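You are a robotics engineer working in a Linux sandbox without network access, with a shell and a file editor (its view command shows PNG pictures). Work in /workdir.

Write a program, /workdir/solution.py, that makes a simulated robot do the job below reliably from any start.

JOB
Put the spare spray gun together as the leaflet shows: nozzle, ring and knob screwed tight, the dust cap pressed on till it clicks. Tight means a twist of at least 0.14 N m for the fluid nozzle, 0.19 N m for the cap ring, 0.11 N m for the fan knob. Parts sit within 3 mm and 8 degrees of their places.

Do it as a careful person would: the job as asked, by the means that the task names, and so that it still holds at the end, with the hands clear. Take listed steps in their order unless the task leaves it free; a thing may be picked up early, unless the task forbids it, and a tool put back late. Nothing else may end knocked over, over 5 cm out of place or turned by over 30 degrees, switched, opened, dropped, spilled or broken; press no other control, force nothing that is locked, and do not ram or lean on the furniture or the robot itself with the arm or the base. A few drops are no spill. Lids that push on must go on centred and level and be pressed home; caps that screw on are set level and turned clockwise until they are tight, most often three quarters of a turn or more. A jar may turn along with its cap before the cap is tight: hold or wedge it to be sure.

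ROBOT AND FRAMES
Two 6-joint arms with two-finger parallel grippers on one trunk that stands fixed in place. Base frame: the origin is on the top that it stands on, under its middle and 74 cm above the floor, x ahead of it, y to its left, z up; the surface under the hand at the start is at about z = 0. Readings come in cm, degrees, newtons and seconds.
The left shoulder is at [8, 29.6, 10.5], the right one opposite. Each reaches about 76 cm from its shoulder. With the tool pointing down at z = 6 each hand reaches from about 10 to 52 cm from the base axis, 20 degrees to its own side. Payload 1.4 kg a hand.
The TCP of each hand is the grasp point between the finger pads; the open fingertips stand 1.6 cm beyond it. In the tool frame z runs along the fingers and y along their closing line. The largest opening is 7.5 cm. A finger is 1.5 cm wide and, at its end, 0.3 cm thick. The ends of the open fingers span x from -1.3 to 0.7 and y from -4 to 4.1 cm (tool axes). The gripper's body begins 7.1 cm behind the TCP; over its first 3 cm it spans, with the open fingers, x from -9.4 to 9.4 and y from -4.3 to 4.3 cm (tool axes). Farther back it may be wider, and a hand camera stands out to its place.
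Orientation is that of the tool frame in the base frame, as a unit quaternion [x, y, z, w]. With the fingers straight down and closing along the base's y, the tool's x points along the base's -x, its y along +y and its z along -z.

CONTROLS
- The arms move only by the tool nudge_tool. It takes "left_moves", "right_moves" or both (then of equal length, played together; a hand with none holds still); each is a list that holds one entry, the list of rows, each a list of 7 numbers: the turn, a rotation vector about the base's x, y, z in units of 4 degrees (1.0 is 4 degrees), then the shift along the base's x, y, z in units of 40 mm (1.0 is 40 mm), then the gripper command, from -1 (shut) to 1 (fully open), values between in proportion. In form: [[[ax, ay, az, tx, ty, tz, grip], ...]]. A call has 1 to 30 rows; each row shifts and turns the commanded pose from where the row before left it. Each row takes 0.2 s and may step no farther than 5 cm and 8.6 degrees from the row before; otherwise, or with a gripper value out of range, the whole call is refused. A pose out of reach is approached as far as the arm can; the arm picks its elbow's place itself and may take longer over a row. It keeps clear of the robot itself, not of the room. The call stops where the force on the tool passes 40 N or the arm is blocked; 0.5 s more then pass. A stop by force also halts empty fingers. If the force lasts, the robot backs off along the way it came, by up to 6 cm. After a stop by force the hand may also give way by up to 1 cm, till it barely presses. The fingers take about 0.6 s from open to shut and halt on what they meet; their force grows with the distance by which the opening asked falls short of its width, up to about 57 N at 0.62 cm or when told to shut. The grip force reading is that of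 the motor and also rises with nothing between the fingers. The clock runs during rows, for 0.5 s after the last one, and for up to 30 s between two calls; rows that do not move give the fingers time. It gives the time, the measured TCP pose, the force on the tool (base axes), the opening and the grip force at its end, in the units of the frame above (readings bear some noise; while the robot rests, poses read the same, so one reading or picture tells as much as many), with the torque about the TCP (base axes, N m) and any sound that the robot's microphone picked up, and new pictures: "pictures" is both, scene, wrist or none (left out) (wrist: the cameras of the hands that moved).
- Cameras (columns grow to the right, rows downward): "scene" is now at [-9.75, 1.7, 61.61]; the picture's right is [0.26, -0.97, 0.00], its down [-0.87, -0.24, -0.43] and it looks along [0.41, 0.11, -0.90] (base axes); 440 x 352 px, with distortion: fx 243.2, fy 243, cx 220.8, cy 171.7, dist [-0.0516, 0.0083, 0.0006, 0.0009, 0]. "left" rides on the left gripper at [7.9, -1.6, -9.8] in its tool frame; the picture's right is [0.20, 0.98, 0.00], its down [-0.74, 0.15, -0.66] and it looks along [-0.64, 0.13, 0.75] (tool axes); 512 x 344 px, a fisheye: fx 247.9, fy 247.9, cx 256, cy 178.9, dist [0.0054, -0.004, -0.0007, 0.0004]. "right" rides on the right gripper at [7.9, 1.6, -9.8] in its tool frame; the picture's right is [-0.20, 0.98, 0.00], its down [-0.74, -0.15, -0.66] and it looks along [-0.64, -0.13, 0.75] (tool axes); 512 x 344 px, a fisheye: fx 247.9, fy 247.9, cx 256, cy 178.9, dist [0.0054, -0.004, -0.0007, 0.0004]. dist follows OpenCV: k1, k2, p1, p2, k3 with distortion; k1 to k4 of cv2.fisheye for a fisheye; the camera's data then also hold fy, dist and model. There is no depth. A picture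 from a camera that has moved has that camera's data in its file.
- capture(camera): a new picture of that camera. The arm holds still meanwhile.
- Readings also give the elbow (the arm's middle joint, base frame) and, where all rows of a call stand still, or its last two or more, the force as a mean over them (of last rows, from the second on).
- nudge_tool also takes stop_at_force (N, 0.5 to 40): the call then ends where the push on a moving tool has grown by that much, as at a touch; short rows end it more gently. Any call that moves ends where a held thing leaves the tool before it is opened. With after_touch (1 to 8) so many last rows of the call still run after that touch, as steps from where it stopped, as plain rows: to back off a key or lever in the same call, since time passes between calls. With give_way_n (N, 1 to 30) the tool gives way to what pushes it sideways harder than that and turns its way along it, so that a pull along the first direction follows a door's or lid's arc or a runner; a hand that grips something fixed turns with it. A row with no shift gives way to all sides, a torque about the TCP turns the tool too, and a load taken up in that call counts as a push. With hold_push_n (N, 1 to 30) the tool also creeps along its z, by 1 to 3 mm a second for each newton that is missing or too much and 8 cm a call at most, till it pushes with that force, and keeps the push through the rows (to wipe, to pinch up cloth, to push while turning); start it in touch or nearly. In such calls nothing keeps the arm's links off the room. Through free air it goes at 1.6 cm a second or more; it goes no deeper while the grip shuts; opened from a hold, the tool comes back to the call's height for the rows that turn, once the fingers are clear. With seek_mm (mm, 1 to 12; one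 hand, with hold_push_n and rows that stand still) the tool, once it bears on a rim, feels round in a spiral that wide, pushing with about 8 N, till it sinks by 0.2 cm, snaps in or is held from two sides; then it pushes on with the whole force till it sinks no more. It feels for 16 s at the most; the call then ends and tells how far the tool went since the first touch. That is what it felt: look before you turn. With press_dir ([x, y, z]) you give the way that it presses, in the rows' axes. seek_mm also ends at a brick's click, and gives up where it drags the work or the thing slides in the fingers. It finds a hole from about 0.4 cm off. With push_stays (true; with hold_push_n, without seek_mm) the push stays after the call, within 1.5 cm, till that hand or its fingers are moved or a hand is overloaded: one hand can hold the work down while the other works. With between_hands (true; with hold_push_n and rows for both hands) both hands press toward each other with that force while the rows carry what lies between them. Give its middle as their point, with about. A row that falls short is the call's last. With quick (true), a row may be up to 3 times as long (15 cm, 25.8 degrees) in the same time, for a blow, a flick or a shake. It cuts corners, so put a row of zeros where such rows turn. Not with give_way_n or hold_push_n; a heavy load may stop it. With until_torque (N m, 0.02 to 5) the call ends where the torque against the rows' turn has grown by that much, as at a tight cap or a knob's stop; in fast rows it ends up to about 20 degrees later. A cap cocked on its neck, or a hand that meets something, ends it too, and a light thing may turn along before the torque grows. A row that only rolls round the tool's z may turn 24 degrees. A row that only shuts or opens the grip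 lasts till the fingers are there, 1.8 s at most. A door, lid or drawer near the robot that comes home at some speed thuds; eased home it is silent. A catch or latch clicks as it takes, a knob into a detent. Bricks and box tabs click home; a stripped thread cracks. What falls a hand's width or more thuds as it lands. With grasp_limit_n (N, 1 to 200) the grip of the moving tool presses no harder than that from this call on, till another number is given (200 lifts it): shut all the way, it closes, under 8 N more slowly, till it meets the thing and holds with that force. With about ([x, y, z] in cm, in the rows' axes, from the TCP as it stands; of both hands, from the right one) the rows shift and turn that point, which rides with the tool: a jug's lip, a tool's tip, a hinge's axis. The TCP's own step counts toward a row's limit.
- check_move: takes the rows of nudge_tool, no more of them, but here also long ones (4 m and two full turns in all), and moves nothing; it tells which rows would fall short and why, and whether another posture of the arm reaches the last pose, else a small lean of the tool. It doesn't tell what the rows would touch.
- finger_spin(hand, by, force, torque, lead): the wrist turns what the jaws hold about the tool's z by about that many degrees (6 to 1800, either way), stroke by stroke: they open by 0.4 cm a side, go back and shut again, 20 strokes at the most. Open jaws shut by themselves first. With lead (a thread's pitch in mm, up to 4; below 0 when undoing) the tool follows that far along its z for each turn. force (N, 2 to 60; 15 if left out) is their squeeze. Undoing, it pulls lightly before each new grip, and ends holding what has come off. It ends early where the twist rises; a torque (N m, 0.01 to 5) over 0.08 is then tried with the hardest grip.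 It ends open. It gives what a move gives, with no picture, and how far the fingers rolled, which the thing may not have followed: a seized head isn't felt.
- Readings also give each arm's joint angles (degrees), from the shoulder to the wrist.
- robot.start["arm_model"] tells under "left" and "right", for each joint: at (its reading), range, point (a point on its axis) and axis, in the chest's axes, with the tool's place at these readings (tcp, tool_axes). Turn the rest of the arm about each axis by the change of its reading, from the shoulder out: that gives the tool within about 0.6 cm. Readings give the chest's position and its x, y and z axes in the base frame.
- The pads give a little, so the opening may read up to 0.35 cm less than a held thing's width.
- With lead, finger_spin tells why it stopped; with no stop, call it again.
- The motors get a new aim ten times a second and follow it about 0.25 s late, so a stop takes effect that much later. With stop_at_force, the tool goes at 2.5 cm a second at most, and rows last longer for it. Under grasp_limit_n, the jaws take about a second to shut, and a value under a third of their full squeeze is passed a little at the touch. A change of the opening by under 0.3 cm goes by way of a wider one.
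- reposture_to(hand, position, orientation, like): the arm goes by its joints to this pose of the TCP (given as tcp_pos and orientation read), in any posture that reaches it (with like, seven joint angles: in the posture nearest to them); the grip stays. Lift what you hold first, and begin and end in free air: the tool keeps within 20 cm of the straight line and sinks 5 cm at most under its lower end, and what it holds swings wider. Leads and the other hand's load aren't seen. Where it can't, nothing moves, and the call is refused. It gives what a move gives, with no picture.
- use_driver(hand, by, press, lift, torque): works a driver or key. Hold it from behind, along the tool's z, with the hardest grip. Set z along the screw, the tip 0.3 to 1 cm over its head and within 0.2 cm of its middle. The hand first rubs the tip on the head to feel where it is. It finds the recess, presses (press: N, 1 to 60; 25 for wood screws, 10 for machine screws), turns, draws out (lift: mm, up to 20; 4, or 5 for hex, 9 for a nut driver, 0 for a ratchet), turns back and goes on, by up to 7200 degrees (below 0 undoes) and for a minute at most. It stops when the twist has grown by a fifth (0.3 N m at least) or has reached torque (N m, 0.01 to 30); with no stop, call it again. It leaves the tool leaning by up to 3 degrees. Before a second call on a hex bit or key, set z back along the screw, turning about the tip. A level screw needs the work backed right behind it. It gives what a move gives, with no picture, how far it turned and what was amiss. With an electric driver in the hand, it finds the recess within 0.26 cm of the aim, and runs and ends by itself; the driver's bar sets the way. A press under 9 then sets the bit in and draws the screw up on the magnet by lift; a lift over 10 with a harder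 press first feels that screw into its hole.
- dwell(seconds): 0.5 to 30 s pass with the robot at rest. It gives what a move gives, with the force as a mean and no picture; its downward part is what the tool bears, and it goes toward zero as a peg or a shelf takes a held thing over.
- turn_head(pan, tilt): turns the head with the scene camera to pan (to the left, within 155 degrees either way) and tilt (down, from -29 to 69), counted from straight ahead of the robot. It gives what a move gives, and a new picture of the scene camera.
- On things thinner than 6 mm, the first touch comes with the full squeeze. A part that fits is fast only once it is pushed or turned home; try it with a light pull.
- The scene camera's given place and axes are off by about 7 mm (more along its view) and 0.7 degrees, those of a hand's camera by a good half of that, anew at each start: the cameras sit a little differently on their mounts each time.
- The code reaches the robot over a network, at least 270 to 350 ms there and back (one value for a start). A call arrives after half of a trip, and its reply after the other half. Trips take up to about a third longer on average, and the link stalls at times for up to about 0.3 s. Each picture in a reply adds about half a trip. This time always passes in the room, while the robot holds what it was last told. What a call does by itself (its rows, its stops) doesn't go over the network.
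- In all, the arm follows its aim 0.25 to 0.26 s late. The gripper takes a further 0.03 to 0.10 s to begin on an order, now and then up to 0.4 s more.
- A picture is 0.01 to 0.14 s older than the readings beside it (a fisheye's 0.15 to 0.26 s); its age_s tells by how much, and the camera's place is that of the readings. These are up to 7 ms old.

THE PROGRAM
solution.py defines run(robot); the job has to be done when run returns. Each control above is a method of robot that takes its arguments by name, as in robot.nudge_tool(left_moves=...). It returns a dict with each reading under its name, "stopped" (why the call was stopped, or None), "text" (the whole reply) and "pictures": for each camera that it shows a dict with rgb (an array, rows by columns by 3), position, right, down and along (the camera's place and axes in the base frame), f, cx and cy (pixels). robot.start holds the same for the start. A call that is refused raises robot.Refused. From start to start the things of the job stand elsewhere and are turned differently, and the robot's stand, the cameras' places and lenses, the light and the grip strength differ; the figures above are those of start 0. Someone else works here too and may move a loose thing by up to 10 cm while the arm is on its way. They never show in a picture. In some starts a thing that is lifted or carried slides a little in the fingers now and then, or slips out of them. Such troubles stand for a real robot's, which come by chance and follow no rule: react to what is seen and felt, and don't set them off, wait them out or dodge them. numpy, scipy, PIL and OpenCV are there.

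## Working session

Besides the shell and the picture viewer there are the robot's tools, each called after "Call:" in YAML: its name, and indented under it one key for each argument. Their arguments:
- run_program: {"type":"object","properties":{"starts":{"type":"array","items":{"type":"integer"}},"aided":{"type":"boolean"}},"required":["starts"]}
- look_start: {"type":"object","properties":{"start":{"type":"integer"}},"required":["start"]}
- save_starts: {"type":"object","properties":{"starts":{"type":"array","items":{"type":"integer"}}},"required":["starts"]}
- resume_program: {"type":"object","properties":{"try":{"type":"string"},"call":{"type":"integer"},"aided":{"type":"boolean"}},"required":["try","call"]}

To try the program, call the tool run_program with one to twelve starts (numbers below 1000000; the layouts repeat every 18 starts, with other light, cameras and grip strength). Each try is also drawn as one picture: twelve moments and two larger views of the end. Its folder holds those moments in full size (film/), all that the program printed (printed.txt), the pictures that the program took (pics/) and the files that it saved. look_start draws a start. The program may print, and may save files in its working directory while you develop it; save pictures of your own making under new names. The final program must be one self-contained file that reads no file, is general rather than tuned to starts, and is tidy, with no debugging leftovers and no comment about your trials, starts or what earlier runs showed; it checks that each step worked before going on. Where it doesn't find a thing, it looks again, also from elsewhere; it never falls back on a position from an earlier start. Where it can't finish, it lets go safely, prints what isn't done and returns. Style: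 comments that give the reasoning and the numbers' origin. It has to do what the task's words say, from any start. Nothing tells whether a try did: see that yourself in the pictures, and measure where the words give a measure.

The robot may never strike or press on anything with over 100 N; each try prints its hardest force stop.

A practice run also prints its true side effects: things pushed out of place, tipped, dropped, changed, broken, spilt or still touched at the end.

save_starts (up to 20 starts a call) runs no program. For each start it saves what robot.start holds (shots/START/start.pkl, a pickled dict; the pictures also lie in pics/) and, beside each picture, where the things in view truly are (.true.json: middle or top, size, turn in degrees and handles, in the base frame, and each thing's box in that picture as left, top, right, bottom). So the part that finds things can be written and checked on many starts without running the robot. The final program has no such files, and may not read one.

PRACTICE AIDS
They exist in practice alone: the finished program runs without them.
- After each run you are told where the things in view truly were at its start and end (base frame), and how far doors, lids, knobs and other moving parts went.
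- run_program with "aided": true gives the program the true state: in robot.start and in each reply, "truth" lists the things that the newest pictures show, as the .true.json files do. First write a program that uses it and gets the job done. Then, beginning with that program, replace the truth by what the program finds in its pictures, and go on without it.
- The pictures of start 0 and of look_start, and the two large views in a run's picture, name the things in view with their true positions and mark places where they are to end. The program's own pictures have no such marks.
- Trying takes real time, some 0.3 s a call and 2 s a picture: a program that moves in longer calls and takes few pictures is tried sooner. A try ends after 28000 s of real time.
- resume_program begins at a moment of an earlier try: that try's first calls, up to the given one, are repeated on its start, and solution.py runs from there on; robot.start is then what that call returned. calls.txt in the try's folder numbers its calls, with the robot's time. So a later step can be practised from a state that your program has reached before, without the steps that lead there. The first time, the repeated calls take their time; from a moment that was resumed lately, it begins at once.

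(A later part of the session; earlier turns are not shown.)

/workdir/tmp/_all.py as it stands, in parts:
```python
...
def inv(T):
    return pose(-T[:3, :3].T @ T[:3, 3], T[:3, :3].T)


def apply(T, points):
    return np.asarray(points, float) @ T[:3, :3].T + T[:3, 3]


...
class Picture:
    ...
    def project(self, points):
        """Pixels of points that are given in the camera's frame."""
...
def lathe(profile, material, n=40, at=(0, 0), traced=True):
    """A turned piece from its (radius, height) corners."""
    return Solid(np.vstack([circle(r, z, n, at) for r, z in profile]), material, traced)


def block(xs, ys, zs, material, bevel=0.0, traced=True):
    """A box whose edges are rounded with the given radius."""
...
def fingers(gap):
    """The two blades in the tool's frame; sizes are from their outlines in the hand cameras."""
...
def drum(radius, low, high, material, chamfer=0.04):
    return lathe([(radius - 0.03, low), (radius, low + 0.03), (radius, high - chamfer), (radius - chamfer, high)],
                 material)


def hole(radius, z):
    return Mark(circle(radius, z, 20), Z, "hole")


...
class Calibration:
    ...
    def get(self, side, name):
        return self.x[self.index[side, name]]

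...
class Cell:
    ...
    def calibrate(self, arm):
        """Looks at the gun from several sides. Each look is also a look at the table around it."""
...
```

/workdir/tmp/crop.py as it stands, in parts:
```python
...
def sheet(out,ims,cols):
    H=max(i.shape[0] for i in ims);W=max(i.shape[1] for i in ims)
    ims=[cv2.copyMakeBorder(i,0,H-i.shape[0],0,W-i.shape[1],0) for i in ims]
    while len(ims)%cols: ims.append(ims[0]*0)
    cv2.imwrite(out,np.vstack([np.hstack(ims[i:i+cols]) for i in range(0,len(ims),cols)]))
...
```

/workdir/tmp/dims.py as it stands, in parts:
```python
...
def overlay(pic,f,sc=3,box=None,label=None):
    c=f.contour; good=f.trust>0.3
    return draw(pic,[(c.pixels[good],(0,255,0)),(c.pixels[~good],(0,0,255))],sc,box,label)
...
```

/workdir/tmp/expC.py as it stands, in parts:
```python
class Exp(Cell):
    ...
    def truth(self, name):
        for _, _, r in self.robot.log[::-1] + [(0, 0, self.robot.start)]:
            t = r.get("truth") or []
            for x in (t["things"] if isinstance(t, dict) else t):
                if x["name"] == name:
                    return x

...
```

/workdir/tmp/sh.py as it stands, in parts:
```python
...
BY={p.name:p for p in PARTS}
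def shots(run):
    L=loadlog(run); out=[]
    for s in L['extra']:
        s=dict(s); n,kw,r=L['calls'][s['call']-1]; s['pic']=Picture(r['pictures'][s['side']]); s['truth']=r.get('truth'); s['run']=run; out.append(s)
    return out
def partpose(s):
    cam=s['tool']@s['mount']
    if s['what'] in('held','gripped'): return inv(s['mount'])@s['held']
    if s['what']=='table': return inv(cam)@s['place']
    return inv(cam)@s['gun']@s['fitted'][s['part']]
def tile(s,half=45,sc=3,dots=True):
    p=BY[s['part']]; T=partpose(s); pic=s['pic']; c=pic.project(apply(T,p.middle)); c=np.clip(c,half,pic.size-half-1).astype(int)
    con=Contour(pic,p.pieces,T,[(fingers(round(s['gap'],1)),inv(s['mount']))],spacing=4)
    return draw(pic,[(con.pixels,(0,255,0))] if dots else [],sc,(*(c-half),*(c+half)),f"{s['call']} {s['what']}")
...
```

```bash
cd /workdir; cat src/j_plan.py tmp/expC.py tmp/logged.py tmp/sh.py tmp/v.py tmp/dims.py
```

```text
# ---------------------------------------------------------------- choosing grips

# The wrist cannot point straight down as high up as the gun's top, so the hand leans forward by a pitch.
# It closes on a part's sides, and keeps that pitch, and so the part upright, until it lets go.
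PITCHES = np.arange(-20, 51, 5)
SWINGS = np.arange(-140, 141, 5)     # headings, counted from the way the arm reaches out
SLACK = 2.0                         # how much wider than a part the fingers open


def grip_on(part, spot, heading, pitch):
    """The tool's pose for a part whose underside is at the spot: its axis runs up the middle of the blades."""
    R = hand_axes(0, pitch)
    drop = -min(R[2] @ corner for corner in ((0.4, 0, 1.6), (0.7, 0, 1.3), (-0.62, 0, 1.6)))
    ahead = R[0] @ (0.009 * pitch - 0.08, 0, 1.3)
    return pose(spot, turn(Z * heading)) @ pose((-ahead, 0, max(part.tip, 0.05 - spot[2]) + drop), R)


class Grips:
    """How well (over 0: feasible, up to 1) an arm can move a part up and down at a spot, by pitch and heading."""

    def __init__(self, arm, part, spot, rise, touching):
        self.headings = bearing(spot - arm.chain.base) + SWINGS
        turns = np.array([pose(spot, turn(Z * heading)) for heading in self.headings])
        grips = np.array([inv(pose(spot)) @ grip_on(part, spot, 0, pitch) for pitch in PITCHES])
        poses = (turns @ grips[:, None]).reshape(-1, 4, 4)
        self.ease = np.ones(len(poses))
        for lift in (0, rise):
            good = np.flatnonzero(self.ease > 0)
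            if len(good):
                postures, room = arm.solve(pose(lift * Z) @ poses[good])
                clear = arm.clearance(postures, (part.name, "other arm"), part.width + SLACK, touching)
                self.ease[good] = np.minimum(self.ease[good], np.minimum((room - 1.5) / 6, (clear - 0.3) / 2))
        # Among equals, the hand that faces the way the arm reaches out leaves most room for corrections.
        self.ease = np.maximum(self.ease, 0).reshape(len(PITCHES), -1) * (1 - 0.3 * (SWINGS / 140) ** 2)

    def stroke(self, row):
        """The widest range of headings at this pitch: (from, to), clockwise from above."""
        edges = np.flatnonzero(np.diff(np.r_[0, self.ease[row] > 0.05, 0])).reshape(-1, 2)
        if not len(edges):
            return 0.0, 0.0
        first, end = max(edges, key=np.diff)
        return self.headings[end - 1], self.headings[first]


class Exp(Cell):
    def say(self, *a):
        with open("dbg.txt", "a") as f:
            print(f"[{len(self.robot.log)}]", *a, file=f)

    def keep(self, arm, picture, what, part=None):
        self.shots.append(dict(call=len(self.robot.log), side=arm.side, what=what, part=part and part.name, tool=arm.tool, mount=arm.mount,
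                               gun=self.gun, held=arm.held, place=self.places.get(part), gap=arm.gap,
                               fitted={p.name: T for p, T in self.fitted.items()}))

    def truth(self, name):
        for _, _, r in self.robot.log[::-1] + [(0, 0, self.robot.start)]:
            t = r.get("truth") or []
            for x in (t["things"] if isinstance(t, dict) else t):
                if x["name"] == name:
                    return x

    def tsay(self, part):
        t = self.truth(part.name)
        self.say("   truth", part.name, t and (t["centre"], t["foot_top_z"], t["yaw"], t["tilt"], {k: v for k, v in t.items() if k not in ("name", "centre", "foot_top_z", "yaw", "tilt", "size", "box")}))

    def plan(self, part):
        best = (0, None)
        for arm in self.arms:
            at_gun = Grips(arm, part, apply(self.gun, part.seat), part.clear - part.seat[2] + 0.8, ("gun", "stack"))
            at_pick = Grips(arm, part, self.places[part][:3, 3], 4, ("table",))
            yaw = bearing(self.places[part][:, 0])
            for row, pitch in enumerate(PITCHES):
                for i, heading in enumerate(at_pick.headings):
                    e = at_pick.ease[row, i]
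                    if e <= 0 or at_gun.ease[row].max() <= 0:
                        continue
                    g = at_gun.ease[row].copy()
                    if part is NOZZLE and abs(wrap(heading + 90 - yaw, 60)) > 3:
                        continue
                    if part is AIR_CAP:
                        g *= abs(wrap(at_gun.headings - heading + yaw - bearing(self.gun[:, 1]), 180)) <= 2.6
                    score = e * g.max() * (1 - ((pitch - 22) / 40) ** 2)
                    if part.tight:
                        score *= min(np.subtract(*at_gun.stroke(row)), 100) / 100
                    if score > best[0]:
                        best = score, (arm, pitch, heading, at_gun.headings[g.argmax()], at_gun.stroke(row))
        return best[1]

    def go(self, arm, T, margin=2.0):
        q, room = arm.solve(T)
        arm.travel(q[0], margin)

    def pick(self, arm, part, heading, pitch, force):
        def grip():
            return grip_on(part, self.places[part][:3, 3], heading, pitch)
        arm.opening = min(OPEN, part.width + SLACK + 0.6)
        self.go(arm, shifted(grip(), 5.5 * Z))
        for lift in (2.8, 0, None):
            picture = arm.picture()
            before = self.places[part]
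            score = self.sight_part(self.view(picture, arm), part)
            if score < 0.55 and lift == 2.8:
                self.forget(part)
                self.survey(self.view(picture, arm))
                self.say("  moved?", self.places.get(part, np.eye(4))[:3, 3])
                return False
            self.keep(arm, picture, "table", part)
            self.say("  look", lift, "score", round(score, 2), "at", self.places[part][:3, 3], "moved", (self.places[part] - before)[:3, 3] @ turn(Z * heading), "yaw", round(bearing(self.places[part][:, 0])), "F", arm.force)
            if part is NOZZLE:
                heading -= wrap(heading + 90 - bearing(self.places[part][:, 0]), 60)
            if lift is not None:
                arm.glide(shifted(grip(), lift * Z))
                if lift == 0:
                    arm.settle(grip(), (0.1, 0.1, 0.06), 3)
        self.tsay(part)
        arm.set_fingers(0, grasp_limit_n=force)
        arm.play([arm.aim] * 2)
        self.say("  gap", arm.gap, arm.reply[arm.side + "_finger_force"], "F", arm.force, "tool err", (arm.tool - grip())[:3, 3])
        T = self.places[part]
        side = arm.tool[:3, 1] * (1, 1, 0)
        spot = T[:3, 3] + side * (side @ (arm.tool[:3, 3] + 1.3 * arm.tool[:3, 2] - T[:3, 3]))
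        yaw = bearing(T[:, 0]) if part is AIR_CAP else bearing(side)
        arm.part, arm.held = part, inv(arm.tool) @ pose(spot, turn(Z * yaw))
        self.forget(part)
        self.taken.add(part)
        self.keep(arm, arm.picture(), "gripped", part)
        arm.glide(shifted(arm.tool, 1.2 * Z), 0.4, free=False)
        arm.glide(shifted(arm.tool, 4 * Z), 1.5)
        self.load(arm, arm.picture())
        self.tsay(part)
        return True

    def load(self, arm, picture):
        before = arm.held
        fit = self.sight_load(arm, picture)
        self.keep(arm, picture, "held", arm.part)
        self.say("  load support", round(fit.support, 2), fit.count, "change", difference(before, arm.held, arm.part.middle), "gap", arm.gap)

    def off(self, arm):
        D = inv(self.gun) @ arm.tool @ arm.held
        d = D[:3, 3] - arm.part.seat * (1, 1, 0)
        R = (inv(self.gun) @ arm.tool)[:3, :3]
        h = turn(Z * (bearing(R[:, 1]) - 90))
        return f"fwd,side,z {d @ h} lean {np.degrees(D[:3, 2] @ h)[:2]} yaw {bearing(D[:, 0]):.0f} F {arm.force} M {arm.moment} gap {arm.gap}"

    def goal(self, arm, z, heading):
        part = arm.part
        yaw = heading + 90 - bearing(arm.held[1, :3])
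        if part is AIR_CAP:
            yaw -= wrap(yaw - bearing(self.gun[:, 1]), 180)
        return pose(apply(self.gun, (*part.seat[:2], z)), turn(Z * yaw)) @ inv(arm.held)

    def see(self, arm):
        picture = arm.picture()
        before = inv(arm.tool) @ self.gun
        fit = self.sight_gun(arm, picture)
        self.say("  gun", fit and (round(fit.support, 2), fit.count), "change", difference(before, inv(arm.tool) @ self.gun, 17 * Z))
        self.load(arm, picture)
        self.say("  off", self.off(arm))

    def fit_on(self, arm, part, heading, stroke):
        if part.tight:
            heading = stroke[0] - 10
        self.go(arm, self.goal(arm, part.clear + 2.0, heading))
        self.see(arm)
        for z in sorted({part.clear + 0.4, part.mouth + 0.4}, reverse=True):
            arm.glide(self.goal(arm, z, heading), 0.6)
            self.see(arm)
            arm.settle(self.goal(arm, z, heading), tries=4)
            self.say("  settled", self.off(arm))
        zs = np.arange(part.mouth, part.seat[2] - (3 if part is DUST_CAP else 0.5), -0.3)
        for z in zs:
            arm.glide(self.goal(arm, z, heading), 0.2, free=False) if z == zs[0] else self.command(arm, z, heading)
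            self.say(f"  down {z:.2f}", self.off(arm), self.noise(arm))
            if (inv(self.gun) @ arm.tool @ arm.held)[2, 3] - z > (2.2 if part is DUST_CAP else 0.45) or "click" in arm.reply["text"]:
                self.say(arm.reply["text"].split("\n")[-3:])
                break
        self.see(arm)
        self.tsay(part)

    def command(self, arm, z, heading):
        q, room = arm.solve(self.goal(arm, z, heading), arm.q)
        arm.follow(q, free=False)

    def noise(self, arm):
        return {k: v for k, v in arm.reply.items() if k not in self.robot.start}

    def height(self, arm):
        return (inv(self.gun) @ arm.tool @ arm.held)[2, 3]

    def screw(self, arm, part, stroke, pitch, force):
        total, heading = 0, stroke[0] - 10
        for n in range(14):
            low = stroke[1] + 10
            while heading > low + 5:
                step = min(16, heading - low)
                z = self.height(arm) - 0.25
                q = [arm.solve(self.goal(arm, z, heading - t * step), arm.q)[0][0] for t in (1 / 3, 2 / 3, 1)]
                arm.follow(q, free=False)
                heading -= step
                total += step
                actual = bearing(arm.tool[:, 1]) - 90
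                self.say(f"  turn {total:.0f} lag {wrap(actual - heading):.1f}", self.off(arm), arm.reply[arm.side + "_finger_force"], self.noise(arm))
                if arm.moment[2] > 2.5 * part.tight or self.noise(arm):
                    self.keep(arm, arm.picture(), "held", part)
                    self.tsay(part)
                    return
            self.keep(arm, arm.picture(), "held", part)
            self.tsay(part)
            z = self.height(arm)
            arm.set_fingers(2 * part.radius + 1.1)
            back = stroke[0] - 5 if not part.period else actual + (stroke[0] - actual) // 60 * 60
            hs = np.linspace(heading, back, int(abs(back - heading) / 7) + 2)[1:]
            arm.follow([arm.solve(self.goal(arm, z + 0.05, h), arm.q)[0][0] for h in hs])
            heading = back
            arm.settle(self.goal(arm, z, heading), (0.07, 0.07, 0.07), 3)
            self.keep(arm, arm.picture(), "held", part)
            self.tsay(part)
            arm.set_fingers(0, grasp_limit_n=force)
            self.say("  regrip", self.off(arm))

    def release(self, arm):
        part = arm.part
        arm.set_fingers(2 * part.radius + 1.2)
        self.fitted[part] = pose(part.seat, (inv(self.gun) @ arm.tool @ arm.held)[:3, :3])
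        arm.part = None
        self.room.put("stack", [(T @ p.room[0][0], *p.room[0][1:]) for p, T in self.fitted.items()], self.gun)
        self.keep(arm, arm.picture(), "released", part)
        self.tsay(part)
        arm.glide(shifted(arm.tool, (max(part.seat[2] + part.height, NEEDLE_TOP * (part is not KNOB)) - part.seat[2] - part.tip + 1.2) * Z), 1.0)
        self.keep(arm, arm.picture(), "after", part)
        self.tsay(part)


def run(robot):
    np.set_printoptions(precision=2, suppress=True, linewidth=200)
    robot = Logged(robot)
    cell = Exp(robot)
    cell.shots = []
    try:
        experiment(cell, robot)
    except Exception:
        import traceback
        cell.say(traceback.format_exc()); print(traceback.format_exc()[-200:])
    robot.save(cell.shots)


def experiment(cell, robot):
    picture = Picture(robot.start["pictures"]["scene"])
    cell.find_fixtures(picture)
    cell.survey(cell.view(picture), 0.5)
    left, right = cell.arms
    right.travel(FOLDED)
    left.travel(FOLDED)
    cell.survey(cell.view(Picture(robot.capture(camera="scene")["pictures"]["scene"])), 0.5)
    cell.say("calibrated", cell.calibrate(left), {p.name: T[:2, 3] for p, T in cell.places.items()})
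    done = {left}
    for part, force in zip(PARTS, (15, 8, 25, 20, 25, 45, 25)):
        for _ in range(3):
            arm, pitch, heading, there, stroke = cell.plan(part)
            if np.abs(arm.other.q - FOLDED).max() > 3:
                arm.other.travel(FOLDED)
            if arm not in done:
                cell.say("calibrated", cell.calibrate(arm))
                done.add(arm)
                continue
            cell.say(part.name, arm.side, pitch, round(heading), round(there), np.round(stroke), "t", arm.reply["time_s"])
            if cell.pick(arm, part, heading, pitch, force):
                break
        cell.fit_on(arm, part, there, stroke)
        if part.tight:
            cell.screw(arm, part, stroke, pitch, force)
        cell.release(arm)
    arm.travel(FOLDED)


import pickle, time
class Logged:
    def __init__(self, robot):
        self._r, self.start, self.Refused, self.log = robot, robot.start, robot.Refused, []
    def __getattr__(self, name):
        f = getattr(self._r, name)
        def call(**kw):
            r = f(**kw); self.log.append((name, kw, r)); return r
        return call
    def save(self, extra=None):
        def slim(r):
            r = dict(r); r['pictures'] = {k: {**v, 'rgb': cv2.imencode('.png', np.ascontiguousarray(v['rgb']))[1]} for k, v in (r.get('pictures') or {}).items()}
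            return r
        pickle.dump(dict(start=slim(self.start), calls=[(n, kw, slim(r)) for n, kw, r in self.log], extra=extra), open('log.pkl', 'wb'))
from dims import *
BY={p.name:p for p in PARTS}
def shots(run):
    L=loadlog(run); out=[]
    for s in L['extra']:
        s=dict(s); n,kw,r=L['calls'][s['call']-1]; s['pic']=Picture(r['pictures'][s['side']]); s['truth']=r.get('truth'); s['run']=run; out.append(s)
    return out
def partpose(s):
    cam=s['tool']@s['mount']
    if s['what'] in('held','gripped'): return inv(s['mount'])@s['held']
    if s['what']=='table': return inv(cam)@s['place']
    return inv(cam)@s['gun']@s['fitted'][s['part']]
def tile(s,half=45,sc=3,dots=True):
    p=BY[s['part']]; T=partpose(s); pic=s['pic']; c=pic.project(apply(T,p.middle)); c=np.clip(c,half,pic.size-half-1).astype(int)
    con=Contour(pic,p.pieces,T,[(fingers(round(s['gap'],1)),inv(s['mount']))],spacing=4)
    return draw(pic,[(con.pixels,(0,255,0))] if dots else [],sc,(*(c-half),*(c+half)),f"{s['call']} {s['what']}")
if __name__=='__main__':
    S=[s for r in sys.argv[1].split(',') for s in shots(r) if len(sys.argv)<3 or s['part'].endswith(sys.argv[2])]
    half=int(sys.argv[3]) if len(sys.argv)>3 else 45
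    sheet('/workdir/tmp/a.png',[tile(s,half,int(round(125/half))) for s in S],6)
import sys,json,pickle,glob,os
sys.path.insert(0,'/workdir/tmp')
from crop import crop,sheet
_src=''.join(open(f).read() for f in sorted(glob.glob('/workdir/src/[a-y]_*.py')))
exec(compile(_src,'/workdir/tmp/_all.py','exec'))
open('/workdir/tmp/_all.py','w').write(_src)
np.set_printoptions(precision=2,suppress=True,linewidth=170)
def load(path):
    path=path.replace('.png','')
    d=json.load(open(path+'.json')); d['rgb']=cv2.imread(path+'.png')[...,::-1].copy()
    p=Picture(d); p.name=path; return p
def start(s): return pickle.load(open(f'/workdir/shots/{s}/start.pkl','rb'))
def draw(pic,sets,sc=3,box=None,label=None,margin=15):
    """sets: list of (pixels,color bgr)"""
    allp=np.vstack([s[0] for s in sets]+[np.zeros((0,2))])
    if box is None:
        if len(allp)==0: box=(0,0,*pic.size.astype(int))
        else:
            lo=np.maximum(allp.min(0)-margin,0).astype(int); hi=np.minimum(allp.max(0)+margin,pic.size).astype(int); box=(*lo,*hi)
    x0,y0,x1,y1=box
    im=cv2.resize(np.clip(pic.rgb,0,255).astype(np.uint8)[y0:y1,x0:x1,::-1],None,fx=sc,fy=sc,interpolation=cv2.INTER_CUBIC)
    for px,col in sets:
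        for u,v in px:
            cv2.circle(im,(int(((u-x0+.5)*sc-.5)*16),int(((v-y0+.5)*sc-.5)*16)),12 if sc>2 else 8,col,-1,cv2.LINE_AA,4)
    if pic.fisheye: im=im[::-1,::-1].copy()
    if label: cv2.putText(im,label,(3,12),0,0.4,(0,255,255),1)
    return im
def loadlog(run):
    L=pickle.load(open(f'/workdir/runs/{run}/log.pkl','rb'))
    for r in [L['start']]+[c[2] for c in L['calls']]:
        for v in r['pictures'].values(): v['rgb']=cv2.imdecode(v['rgb'],cv2.IMREAD_UNCHANGED)
    return L
COLS=[(200,60,0),(0,0,220),(0,150,0),(160,0,160),(0,150,200),(80,80,80)]
def plot(series,title='',size=(260,200),lim=None):
    im=np.full((size[1],size[0],3),255,np.uint8); A=np.vstack([np.c_[x,y] for x,y in series])
    lo,hi=(A.min(0),A.max(0)) if lim is None else map(np.array,lim); pad=(hi-lo)*.06+1e-6; lo=lo-pad; hi=hi+pad
    f=lambda p:((np.array(p,float)-lo)/(hi-lo)*size*(1,-1)+(0,size[1])).astype(int)
    for k in (0,1):
        st=10**np.floor(np.log10((hi-lo)[k]/2.5)); st*=5 if (hi-lo)[k]/st>15 else 2 if (hi-lo)[k]/st>8 else 1
        for t in np.arange(np.ceil(lo[k]/st)*st,hi[k],st):
            a,b=(f((t,lo[1])),f((t,hi[1]))) if k==0 else (f((lo[0],t)),f((hi[0],t)))
            cv2.line(im,tuple(a),tuple(b),(225,225,225),1); cv2.putText(im,f'{t:.3g}' if abs(t)>1e-9 else '0',tuple(a+(2,-2)),0,.3,(90,90,90),1)
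    for (x,y),c in zip(series,COLS*9):
        P=f(np.c_[x,y]); cv2.polylines(im,[P.reshape(-1,1,2)],False,c,1,cv2.LINE_AA)
        for p in P: cv2.circle(im,tuple(p),2,c,-1)
    cv2.putText(im,title,(30,12),0,.4,(0,0,0),1); return cv2.copyMakeBorder(im,1,1,1,1,0)
# generic calibration of model dimensions over many pictures, poses marginalised
from v import *
def calibrate(build,P,obs,free,iters=5,reach=4,prior=0.3,width=0.9,verbose=True):
    """build(P,o)->(pieces,others(T)); obs: dict(pic,T,prior,spread,pivot)"""
    P=dict(P)
    for it in range(iters):
        H=np.eye(len(free))/prior**2; g=np.zeros(len(free)); sup=[]; rms=[]
        for o in obs:
            pic=o['pic']; pieces,oth=build(P,o); pv=np.array(o.get('pivot',(0,0,0)),float)
            f=Fit(pic,pieces,o['prior'],o['spread'],oth,pv,start=o['T'],reach=reach); o['T']=f.T; o['fit']=f
            if f.support<0.1: continue
            c=Contour(pic,pieces,f.T,oth); off,st=edges_along(pic,c,reach)
            found,tr=match_edges(off,st,np.zeros(len(off)),width if it>1 else 2*width)
            J=pixel_jacobian(pic,c,f.T,pv)
            eye=inv(f.T)[:3,3]; idx={id(p):i for i,p in enumerate(pieces)}; own=np.array([idx[id(p)] for p in c.owners])
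            def dist(pcs,only):
                out=np.zeros(len(own))
                for i in only:
                    m=own==i
                    if not m.any(): continue
                    p=pcs[i]; q=p.outline(eye) if isinstance(p,Solid) else p.points
                    # signed offset along the normal to the outline, on the tangent plane
                    px=c.pixels[m]; n=c.normals[m]
                    q=np.vstack([q,q[:1]]); q=np.vstack([np.linspace(q[k],q[k+1],12,endpoint=False) if np.linalg.norm(q[k]-q[k+1])>.4 else q[k:k+1] for k in range(len(q)-1)]+[q[:1]])
                    a=pic.project(apply(f.T,q)); A=a[:-1]; B=a[1:]-A
                    t=np.clip(((px[:,None]-A)*B).sum(-1)/((B*B).sum(-1)+1e-12),0,1); D=A+t[...,None]*B-px[:,None]
                    k=(D*D).sum(-1).argmin(1); out[m]=(D[np.arange(len(k)),k]*n).sum(-1)
                return out
            K=[]
            for k in free:
                p2=build({**P,k:P[k]+0.02},o)[0]
                ch=[i for i,(a,b) in enumerate(zip(pieces,p2)) if a.points.shape!=b.points.shape or np.abs(a.points-b.points).max()>1e-9]
                K.append((dist(p2,ch)-dist(pieces,ch))/0.02)
            K=np.array(K).T
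            S=np.diag(1/np.array(o['spread'],float)**2); d=difference(o['prior'],f.T,pv)
            Hpp=(J.T*tr)@J+S; Hpk=(J.T*tr)@K; gp=J.T@(tr*found)-S@d
            H+=(K.T*tr)@K-Hpk.T@np.linalg.solve(Hpp,Hpk); g+=K.T@(tr*found)-Hpk.T@np.linalg.solve(Hpp,gp)
            sup.append(f.support); rms.append(np.sqrt((tr*found**2).sum()/tr.sum()))
        d=np.linalg.solve(H,g)
        for k,x in zip(free,d): P[k]+=float(np.clip(x,-.25,.25))
        if verbose: print(it,'n',len(sup),'support',np.mean(sup).round(3),'rms',np.mean(rms).round(3),'step',np.abs(d).max().round(3),flush=True)
    sd=np.sqrt(np.diag(np.linalg.inv(H)))
    print(', '.join(f'{k}={P[k]:.3f}({s:.3f})' for k,s in zip(free,sd)))
    return P
def overlay(pic,f,sc=3,box=None,label=None):
    c=f.contour; good=f.trust>0.3
    return draw(pic,[(c.pixels[good],(0,255,0)),(c.pixels[~good],(0,0,255))],sc,box,label)
MOUNT={'left':pose([7.88,-1.6,-9.77],Rotation.from_matrix(np.array([[0.203,0.9792,0],[-0.7385,0.1533,-0.6566],[-0.643,0.1333,0.7542]]).T).as_matrix()),
'right':pose([7.88,1.6,-9.77],Rotation.from_matrix(np.array([[-0.203,0.9792,0],[-0.7385,-0.1533,-0.6566],[-0.643,-0.1333,0.7542]]).T).as_matrix())}
def toolfit(pic,h,gap=7.5):
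    T=inv(MOUNT[h]); F=fingers(gap)
    S=slide_to_edges(pic,F,T,reach=20,likeness={'finger':np.clip((90-pic.rgb.mean(-1))/30,0,1)})
    return Fit(pic,F,T,[.35,.35,.35,.35,.35,.35],pivot=MOUNT[h][:3,3],start=S,reach=8)
def brassy(pic):
    r,g,b=np.moveaxis(cv2.GaussianBlur(pic.rgb,(0,0),1),-1,0)
    return np.clip((((r+g)/2-b)/((r+g)/2+10)-0.2)/0.15,0,1)*(g>0.65*r)
GP=dict(px=4.35,py=5.95,pt=.8,qx=3.05,qy=3.3,qt=4.7,qv=.25,nr=2.1,bx=2.6,by=2.55,bb=8.0,bt=13.2,bv=.2,hr=1.85,ht=15.2,pr=.43,post=17.2,tip=18.3,er=.1,ax=1.3,ay=8.0,ab=9.3,at=12.05,av=.15,sy=6.64,sr=.3,st=13.24,ly=1.8,l0=10,l1=11.1,lx=.02,f0=4.75,f1=6.6,fz0=10.1,fz1=11.2,pcx=0,pcy=0)
def gunmodel(P,o=None):
    g=type('g',(),P)
    S=[block((g.pcx-g.px,g.pcx+g.px),(g.pcy-g.py,g.pcy+g.py),(0,g.pt),'iron',.08),block((-g.qx,g.qx),(-g.qy,g.qy),(0,g.qt),'iron',g.qv),
       lathe([(g.nr,g.qt),(g.nr,g.bb)],'black'),block((-g.bx,g.bx),(-g.by,g.by),(g.bb,g.bt),'brass',g.bv),
       lathe([(g.hr,g.bt),(g.hr,g.ht)],'steel'),lathe([(g.pr,g.ht),(g.pr,g.post)],'steel',16),lathe([(g.er,g.post),(g.er,g.tip)],'steel',8,traced=False),
       block((-g.ax,g.ax),(-g.ay,-g.by+.3),(g.ab,g.at),'steel',g.av),lathe([(g.sr,g.at),(g.sr,g.st)],'steel',12,at=(0,-g.sy)),
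       block((g.bx,g.bx+1.6),(-1.9,1.9),(9,12.5),'pipes',traced=False)]
    x=-g.bx-g.lx; S.append(Mark([(x,-g.ly,g.l0),(x,g.ly,g.l0),(x,g.ly,g.l1),(x,-g.ly,g.l1)],-X,'label'))
    x=-g.ax-g.lx; S.append(Mark([(x,-g.f0,g.fz0),(x,-g.f1,g.fz0),(x,-g.f1,g.fz1),(x,-g.f0,g.fz1)],-X,'label'))
    return S,(o or {}).get('others',())
def truth(s,cam='scene'): return {t['name']:t for t in json.load(open(f'/workdir/shots/{s}/pics/000_{cam}.true.json'))['things']}
```

```bash
cd /workdir; python tmp/sh.py 010_start9,010_start4,010_start11 "air cap" 60 && python -c "
import cv2;print(cv2.imread('tmp/a.png').shape)"; grep -n "" runs/010_start9/dbg.txt | sed -n '/air cap \(left\|right\)/,$p' | cut -c1-190 | head -70
```

```text
(1200, 1440, 3)
104:[136] air cap right 25 72 49 [99. 19.] t 213.0
105:[138]   look 2.8 score 0.96 at [15.57 -6.82 -0.3 ] moved [ 0.23  0.31 -0.3 ] yaw 104 F [1.8 2.3 1.4]
106:[140]   look 0 score 0.86 at [15.5  -6.78 -0.26] moved [0.01 0.08 0.03] yaw 107 F [ 1.  -0.5  1.3]
107:[142]   look None score 0.5 at [15.5  -6.78 -0.26] moved [0. 0. 0.] yaw 107 F [ 0.7 -1.4  1.6]
108:[142]    truth air cap ([14.9, -7.1, 1.8], [0.0, 3.6], 108.0, 0, {})
109:[144]   gap 3.39 16.2 F [1.3 0.7 0.7] tool err [-0.03 -0.07 -0.21]
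110:[148]   load support 0.89 122 change [-0.05 -0.    0.04  0.76  1.48  1.85] gap 3.39
111:[148]    truth air cap ([15.0, -7.2, 7.3], [5.5, 9.1], 118.0, 0, {})
112:[149] Traceback (most recent call last):
113:  File "solution.py", line 1583, in run
114:    experiment(cell, robot)
115:    ~~~~~~~~~~^^^^^^^^^^^^^
116:  File "solution.py", line 1612, in experiment
117:    cell.fit_on(arm, part, there, stroke)
118:    ~~~~~~~~~~~^^^^^^^^^^^^^^^^^^^^^^^^^^
119:  File "solution.py", line 1506, in fit_on
120:    self.go(arm, self.goal(arm, part.clear + 2.0, heading))
121:    ~~~~~~~^^^^^^^^^^^^^^^^^^^^^^^^^^^^^^^^^^^^^^^^^^^^^^^^
122:  File "solution.py", line 1433, in go
123:    arm.travel(q[0], margin)
124:    ~~~~~~~~~~^^^^^^^^^^^^^^
125:  File "solution.py", line 1103, in travel
126:    self.follow(np.vstack([np.vstack([leg[:-1], 0.75 * leg[-1] + 0.25 * np.vstack([a, leg])[-2], leg[-1]])
127:    ~~~~~~~~~~~^^^^^^^^^^^^^^^^^^^^^^^^^^^^^^^^^^^^^^^^^^^^^^^^^^^^^^^^^^^^^^^^^^^^^^^^^^^^^^^^^^^^^^^^^^^
128:                           for a, leg in zip(way, legs)]))
129:                           ^^^^^^^^^^^^^^^^^^^^^^^^^^^^^^^
130:  File "solution.py", line 1092, in follow
131:    raise Blocked(f"the {self.side} arm was stopped: {stopped}")
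132:<run_path>.Blocked: the right arm was stopped: stopped in row 22 (right hand): the held thing left the tool; the commanded pose is now the measured one
133:
```

View /workdir/tmp/a.png

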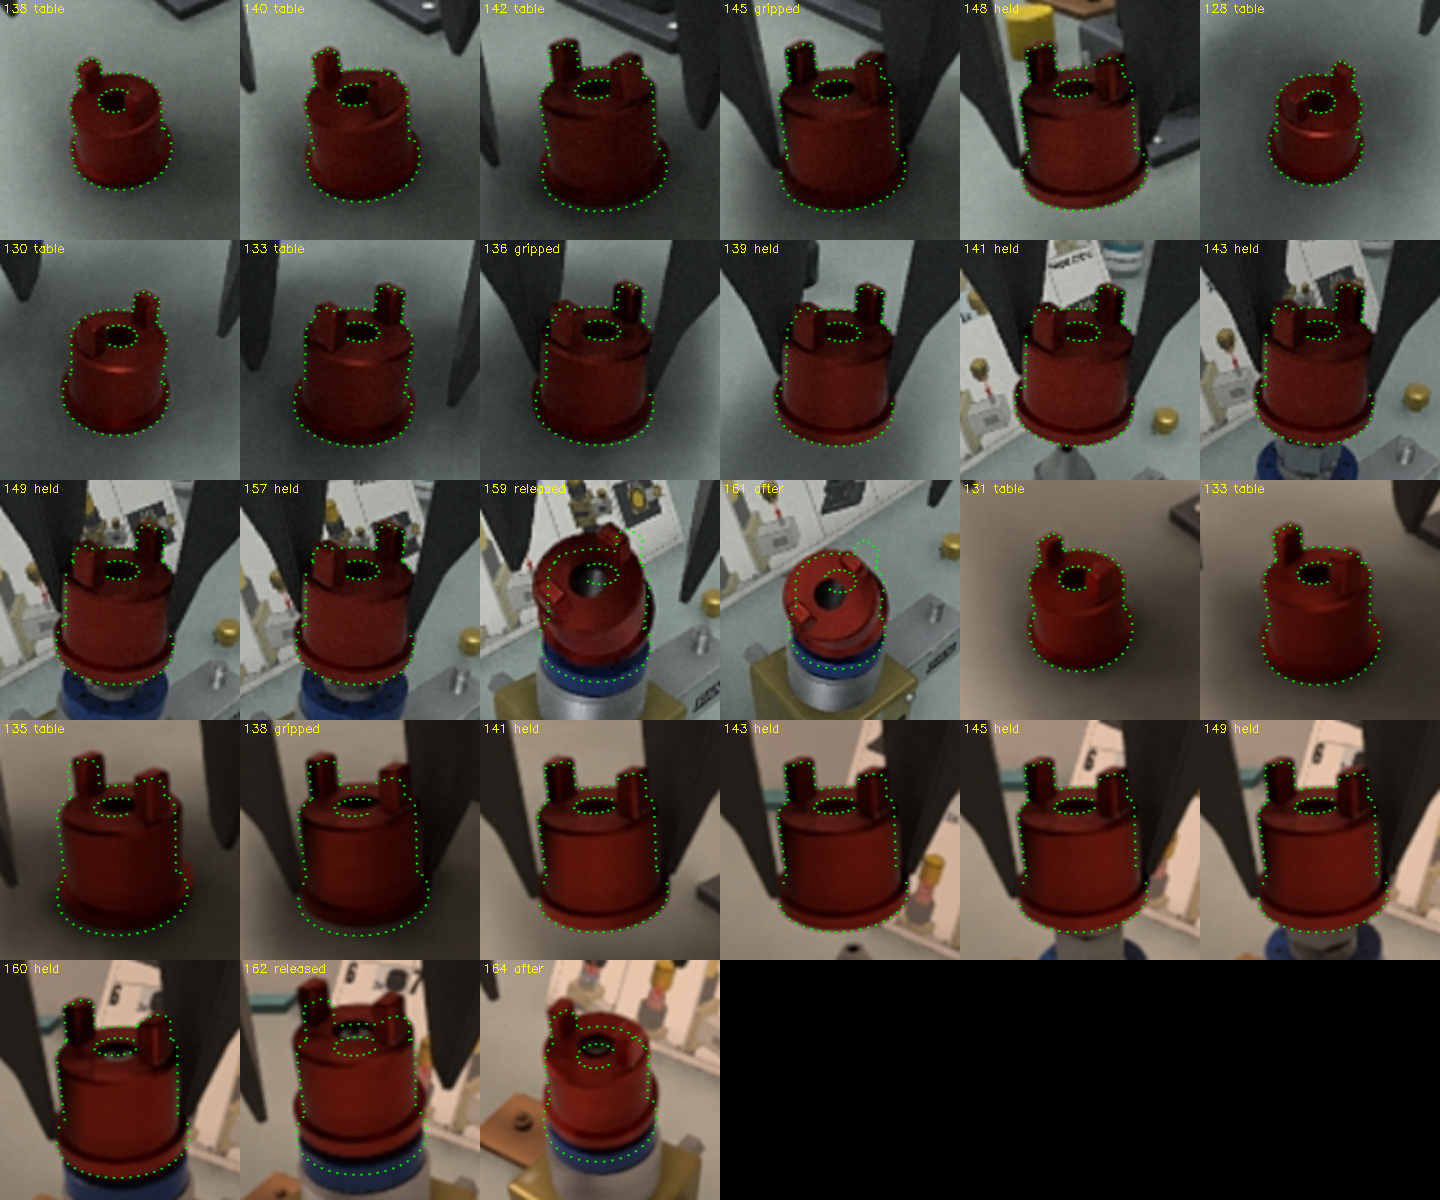

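```bash
cd /workdir; python - <<'E'
import sys; sys.path.insert(0,'tmp')
from sh import *
for k,t in truth(0).items(): print(k,t['size'],t['foot_top_z'])
S=[s for r in ['010_start4','010_start11'] for s in shots(r) if s['part'] in('cap ring','dust cap')]
print(len(S))
sheet('/workdir/tmp/a.png',[tile(s,75,2) for s in S if s['what']!='gripped'][:30],6)
E
```

```text
air baffle [3.5, 3.5, 0.8] [1.8, 2.6]
nozzle seal [2.0, 2.0, 0.4] [1.8, 2.2]
air cap [3.6, 3.6, 3.6] [0.0, 3.6]
fluid nozzle [1.9, 2.2, 2.2] [0.0, 2.2]
cap ring [4.8, 4.8, 2.8] [0.0, 2.8]
dust cap [3.7, 3.7, 3.4] [0.0, 3.5]
fan knob [2.4, 2.4, 2.2] [0.0, 2.2]
leaflet [42.0, 19.3, 26.5] [0.0, 26.5]
peg board [12.0, 6.0, 2.4] [0.0, 2.4]
sealed lacquer tin [7.2, 7.2, 7.7] [0.0, 7.7]
34
```

View /workdir/tmp/a.png

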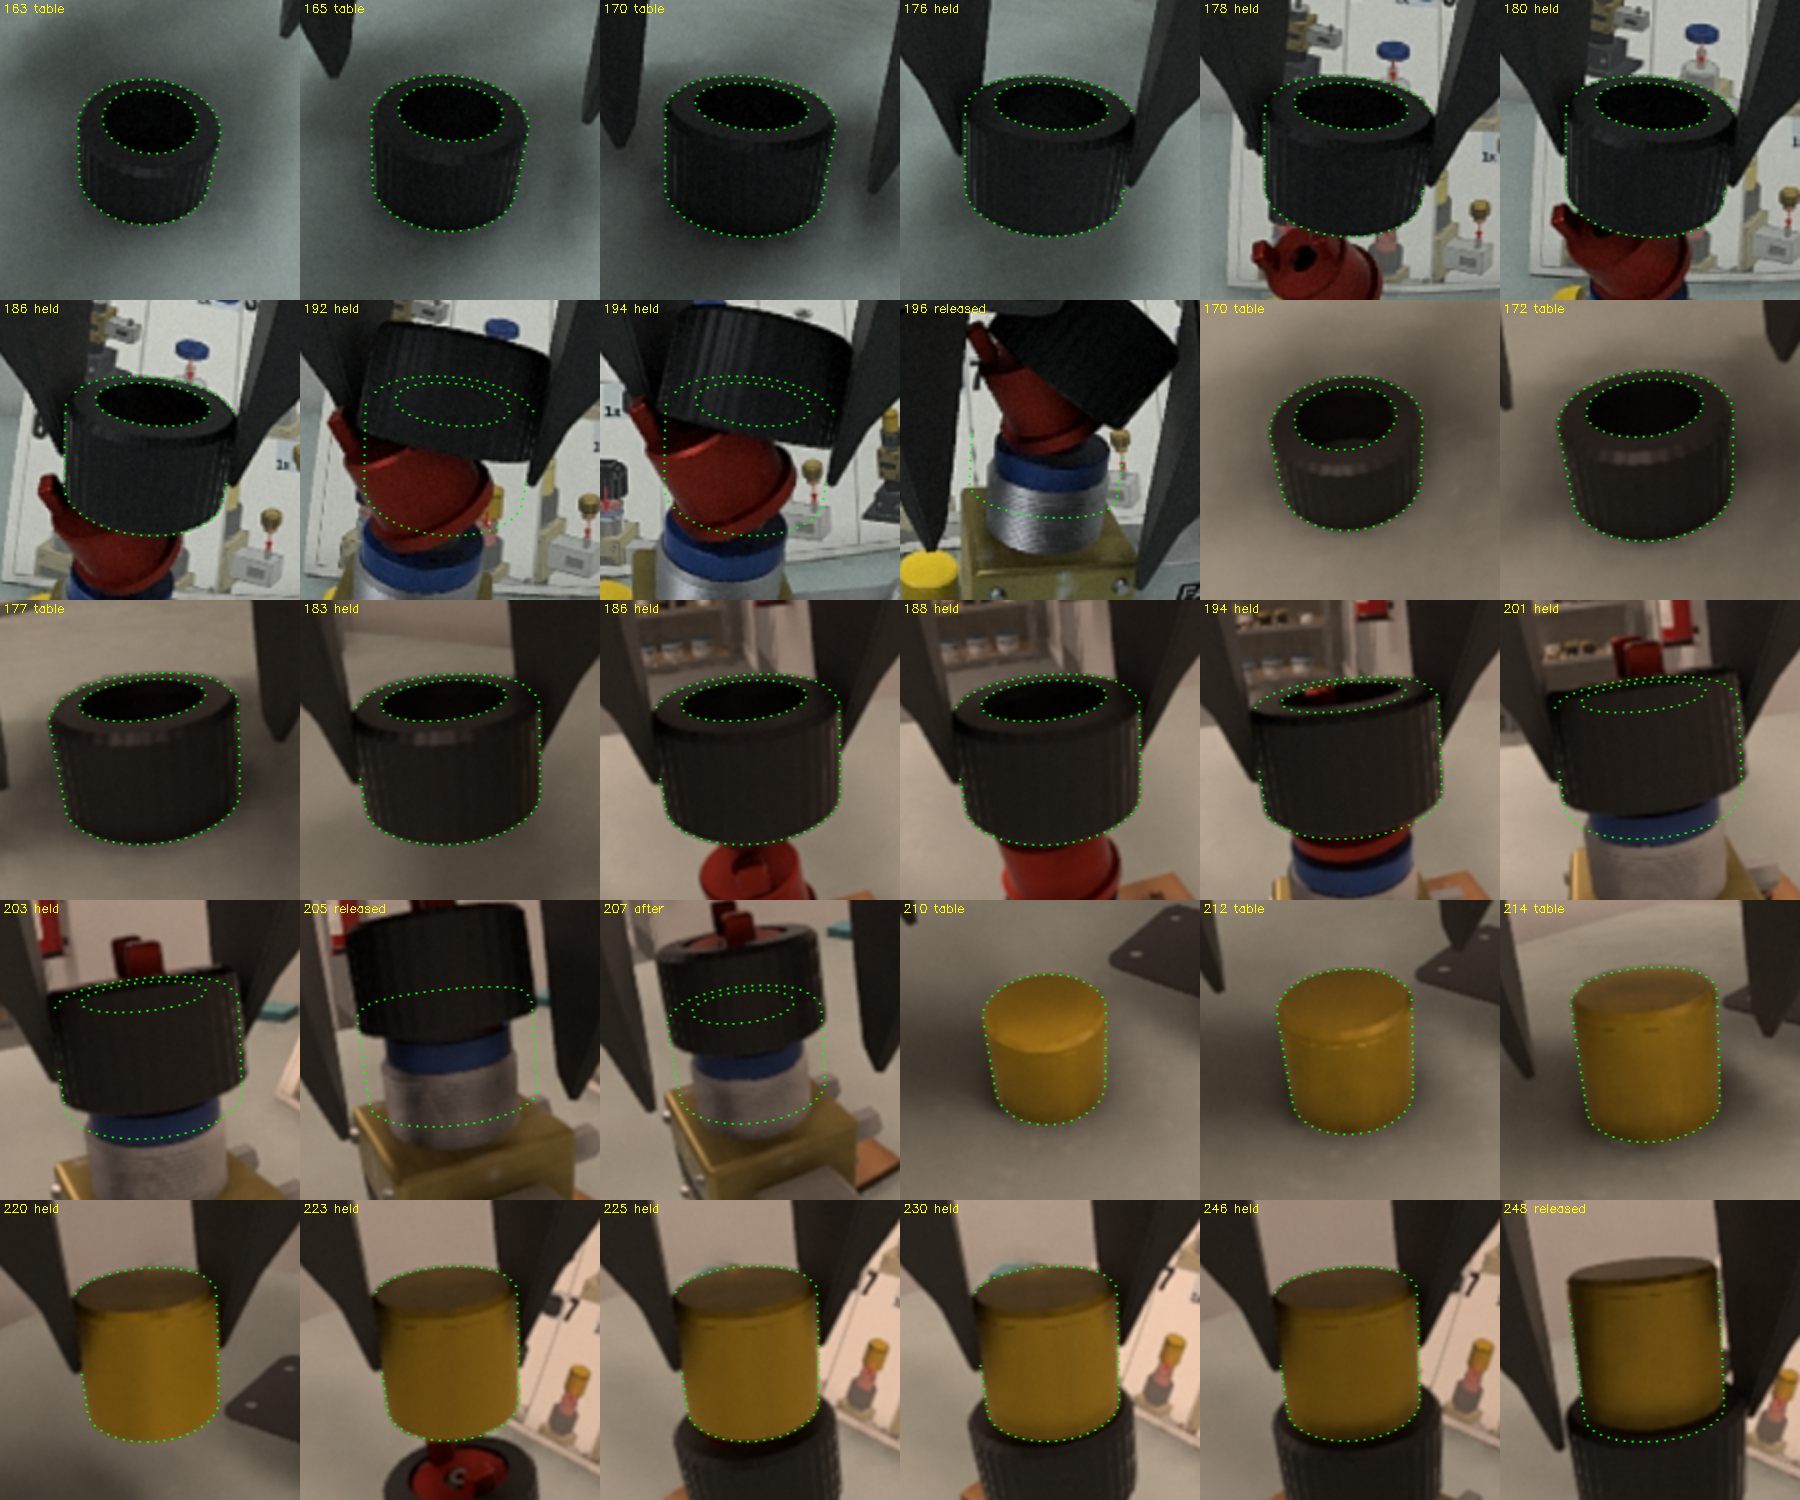

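```bash
cd /workdir; cat > tmp/s1.py <<'E'
from sh import *
RUNS=['010_start%d'%s for s in (7,9,4,15,11,8)]
ALL=[s for r in RUNS for s in shots(r)]
def obs_for(name,maxheld=3):
    out=[];cnt={}
    for s in ALL:
        if s['part']!=name or s['what'] not in('table','held'): continue
        if s['what']=='held':
            cnt[s['run']]=cnt.get(s['run'],0)+1
            if cnt[s['run']]>maxheld: continue
        T=partpose(s); p=BY[name]
        out.append(dict(pic=s['pic'],T=T,prior=T,spread=(1,1,1,1,1,15) if s['what']=='table' else (.5,.5,.5,2,2,15),pivot=p.middle,others=[(fingers(round(s['gap'],1)),inv(s['mount']))],s=s))
    return out
def cap(P,o):
    g=type('g',(),P)
    return [drum(1.8,0,g.fl,'red'),lathe([(g.r,g.fl),(g.r,g.sh),(g.rt,g.top)],'red'),hole(g.h,g.top),
      *(block(sorted((s*g.x0,s*g.x1)),(-g.w,g.w),(g.sh,3.6),'red',0.05) for s in(-1,1))],o['others']
if __name__=='__main__':
    O=obs_for('air cap')
    P=calibrate(cap,dict(fl=.4,r=1.55,sh=2.35,rt=1.2,top=2.65,h=.55,x0=.95,x1=1.4,w=.33),O,['fl','r','sh','rt','top','h','x0','x1','w'],iters=5,reach=3)
    ims=[]
    for o in O[::2][:18]:
        c=np.clip(o['pic'].project(apply(o['T'],(0,0,1.8))),55,o['pic'].size-56).astype(int); ims.append(overlay(o['pic'],o['fit'],3,(*(c-50),*(c+50)),f"{o['fit'].support:.2f}"))
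    sheet('/workdir/tmp/a.png',ims,6)
E
python tmp/s1.py
```

```text
0 n 21 support 0.876 rms 0.715 step 0.19
1 n 21 support 0.967 rms 0.408 step 0.045
2 n 21 support 0.97 rms 0.296 step 0.016
3 n 21 support 0.97 rms 0.292 step 0.005
4 n 21 support 0.97 rms 0.292 step 0.001
fl=0.484(0.020), r=1.515(0.004), sh=2.437(0.017), rt=1.419(0.014), top=2.550(0.006), h=0.502(0.006), x0=0.861(0.011), x1=1.336(0.008), w=0.359(0.008)
```

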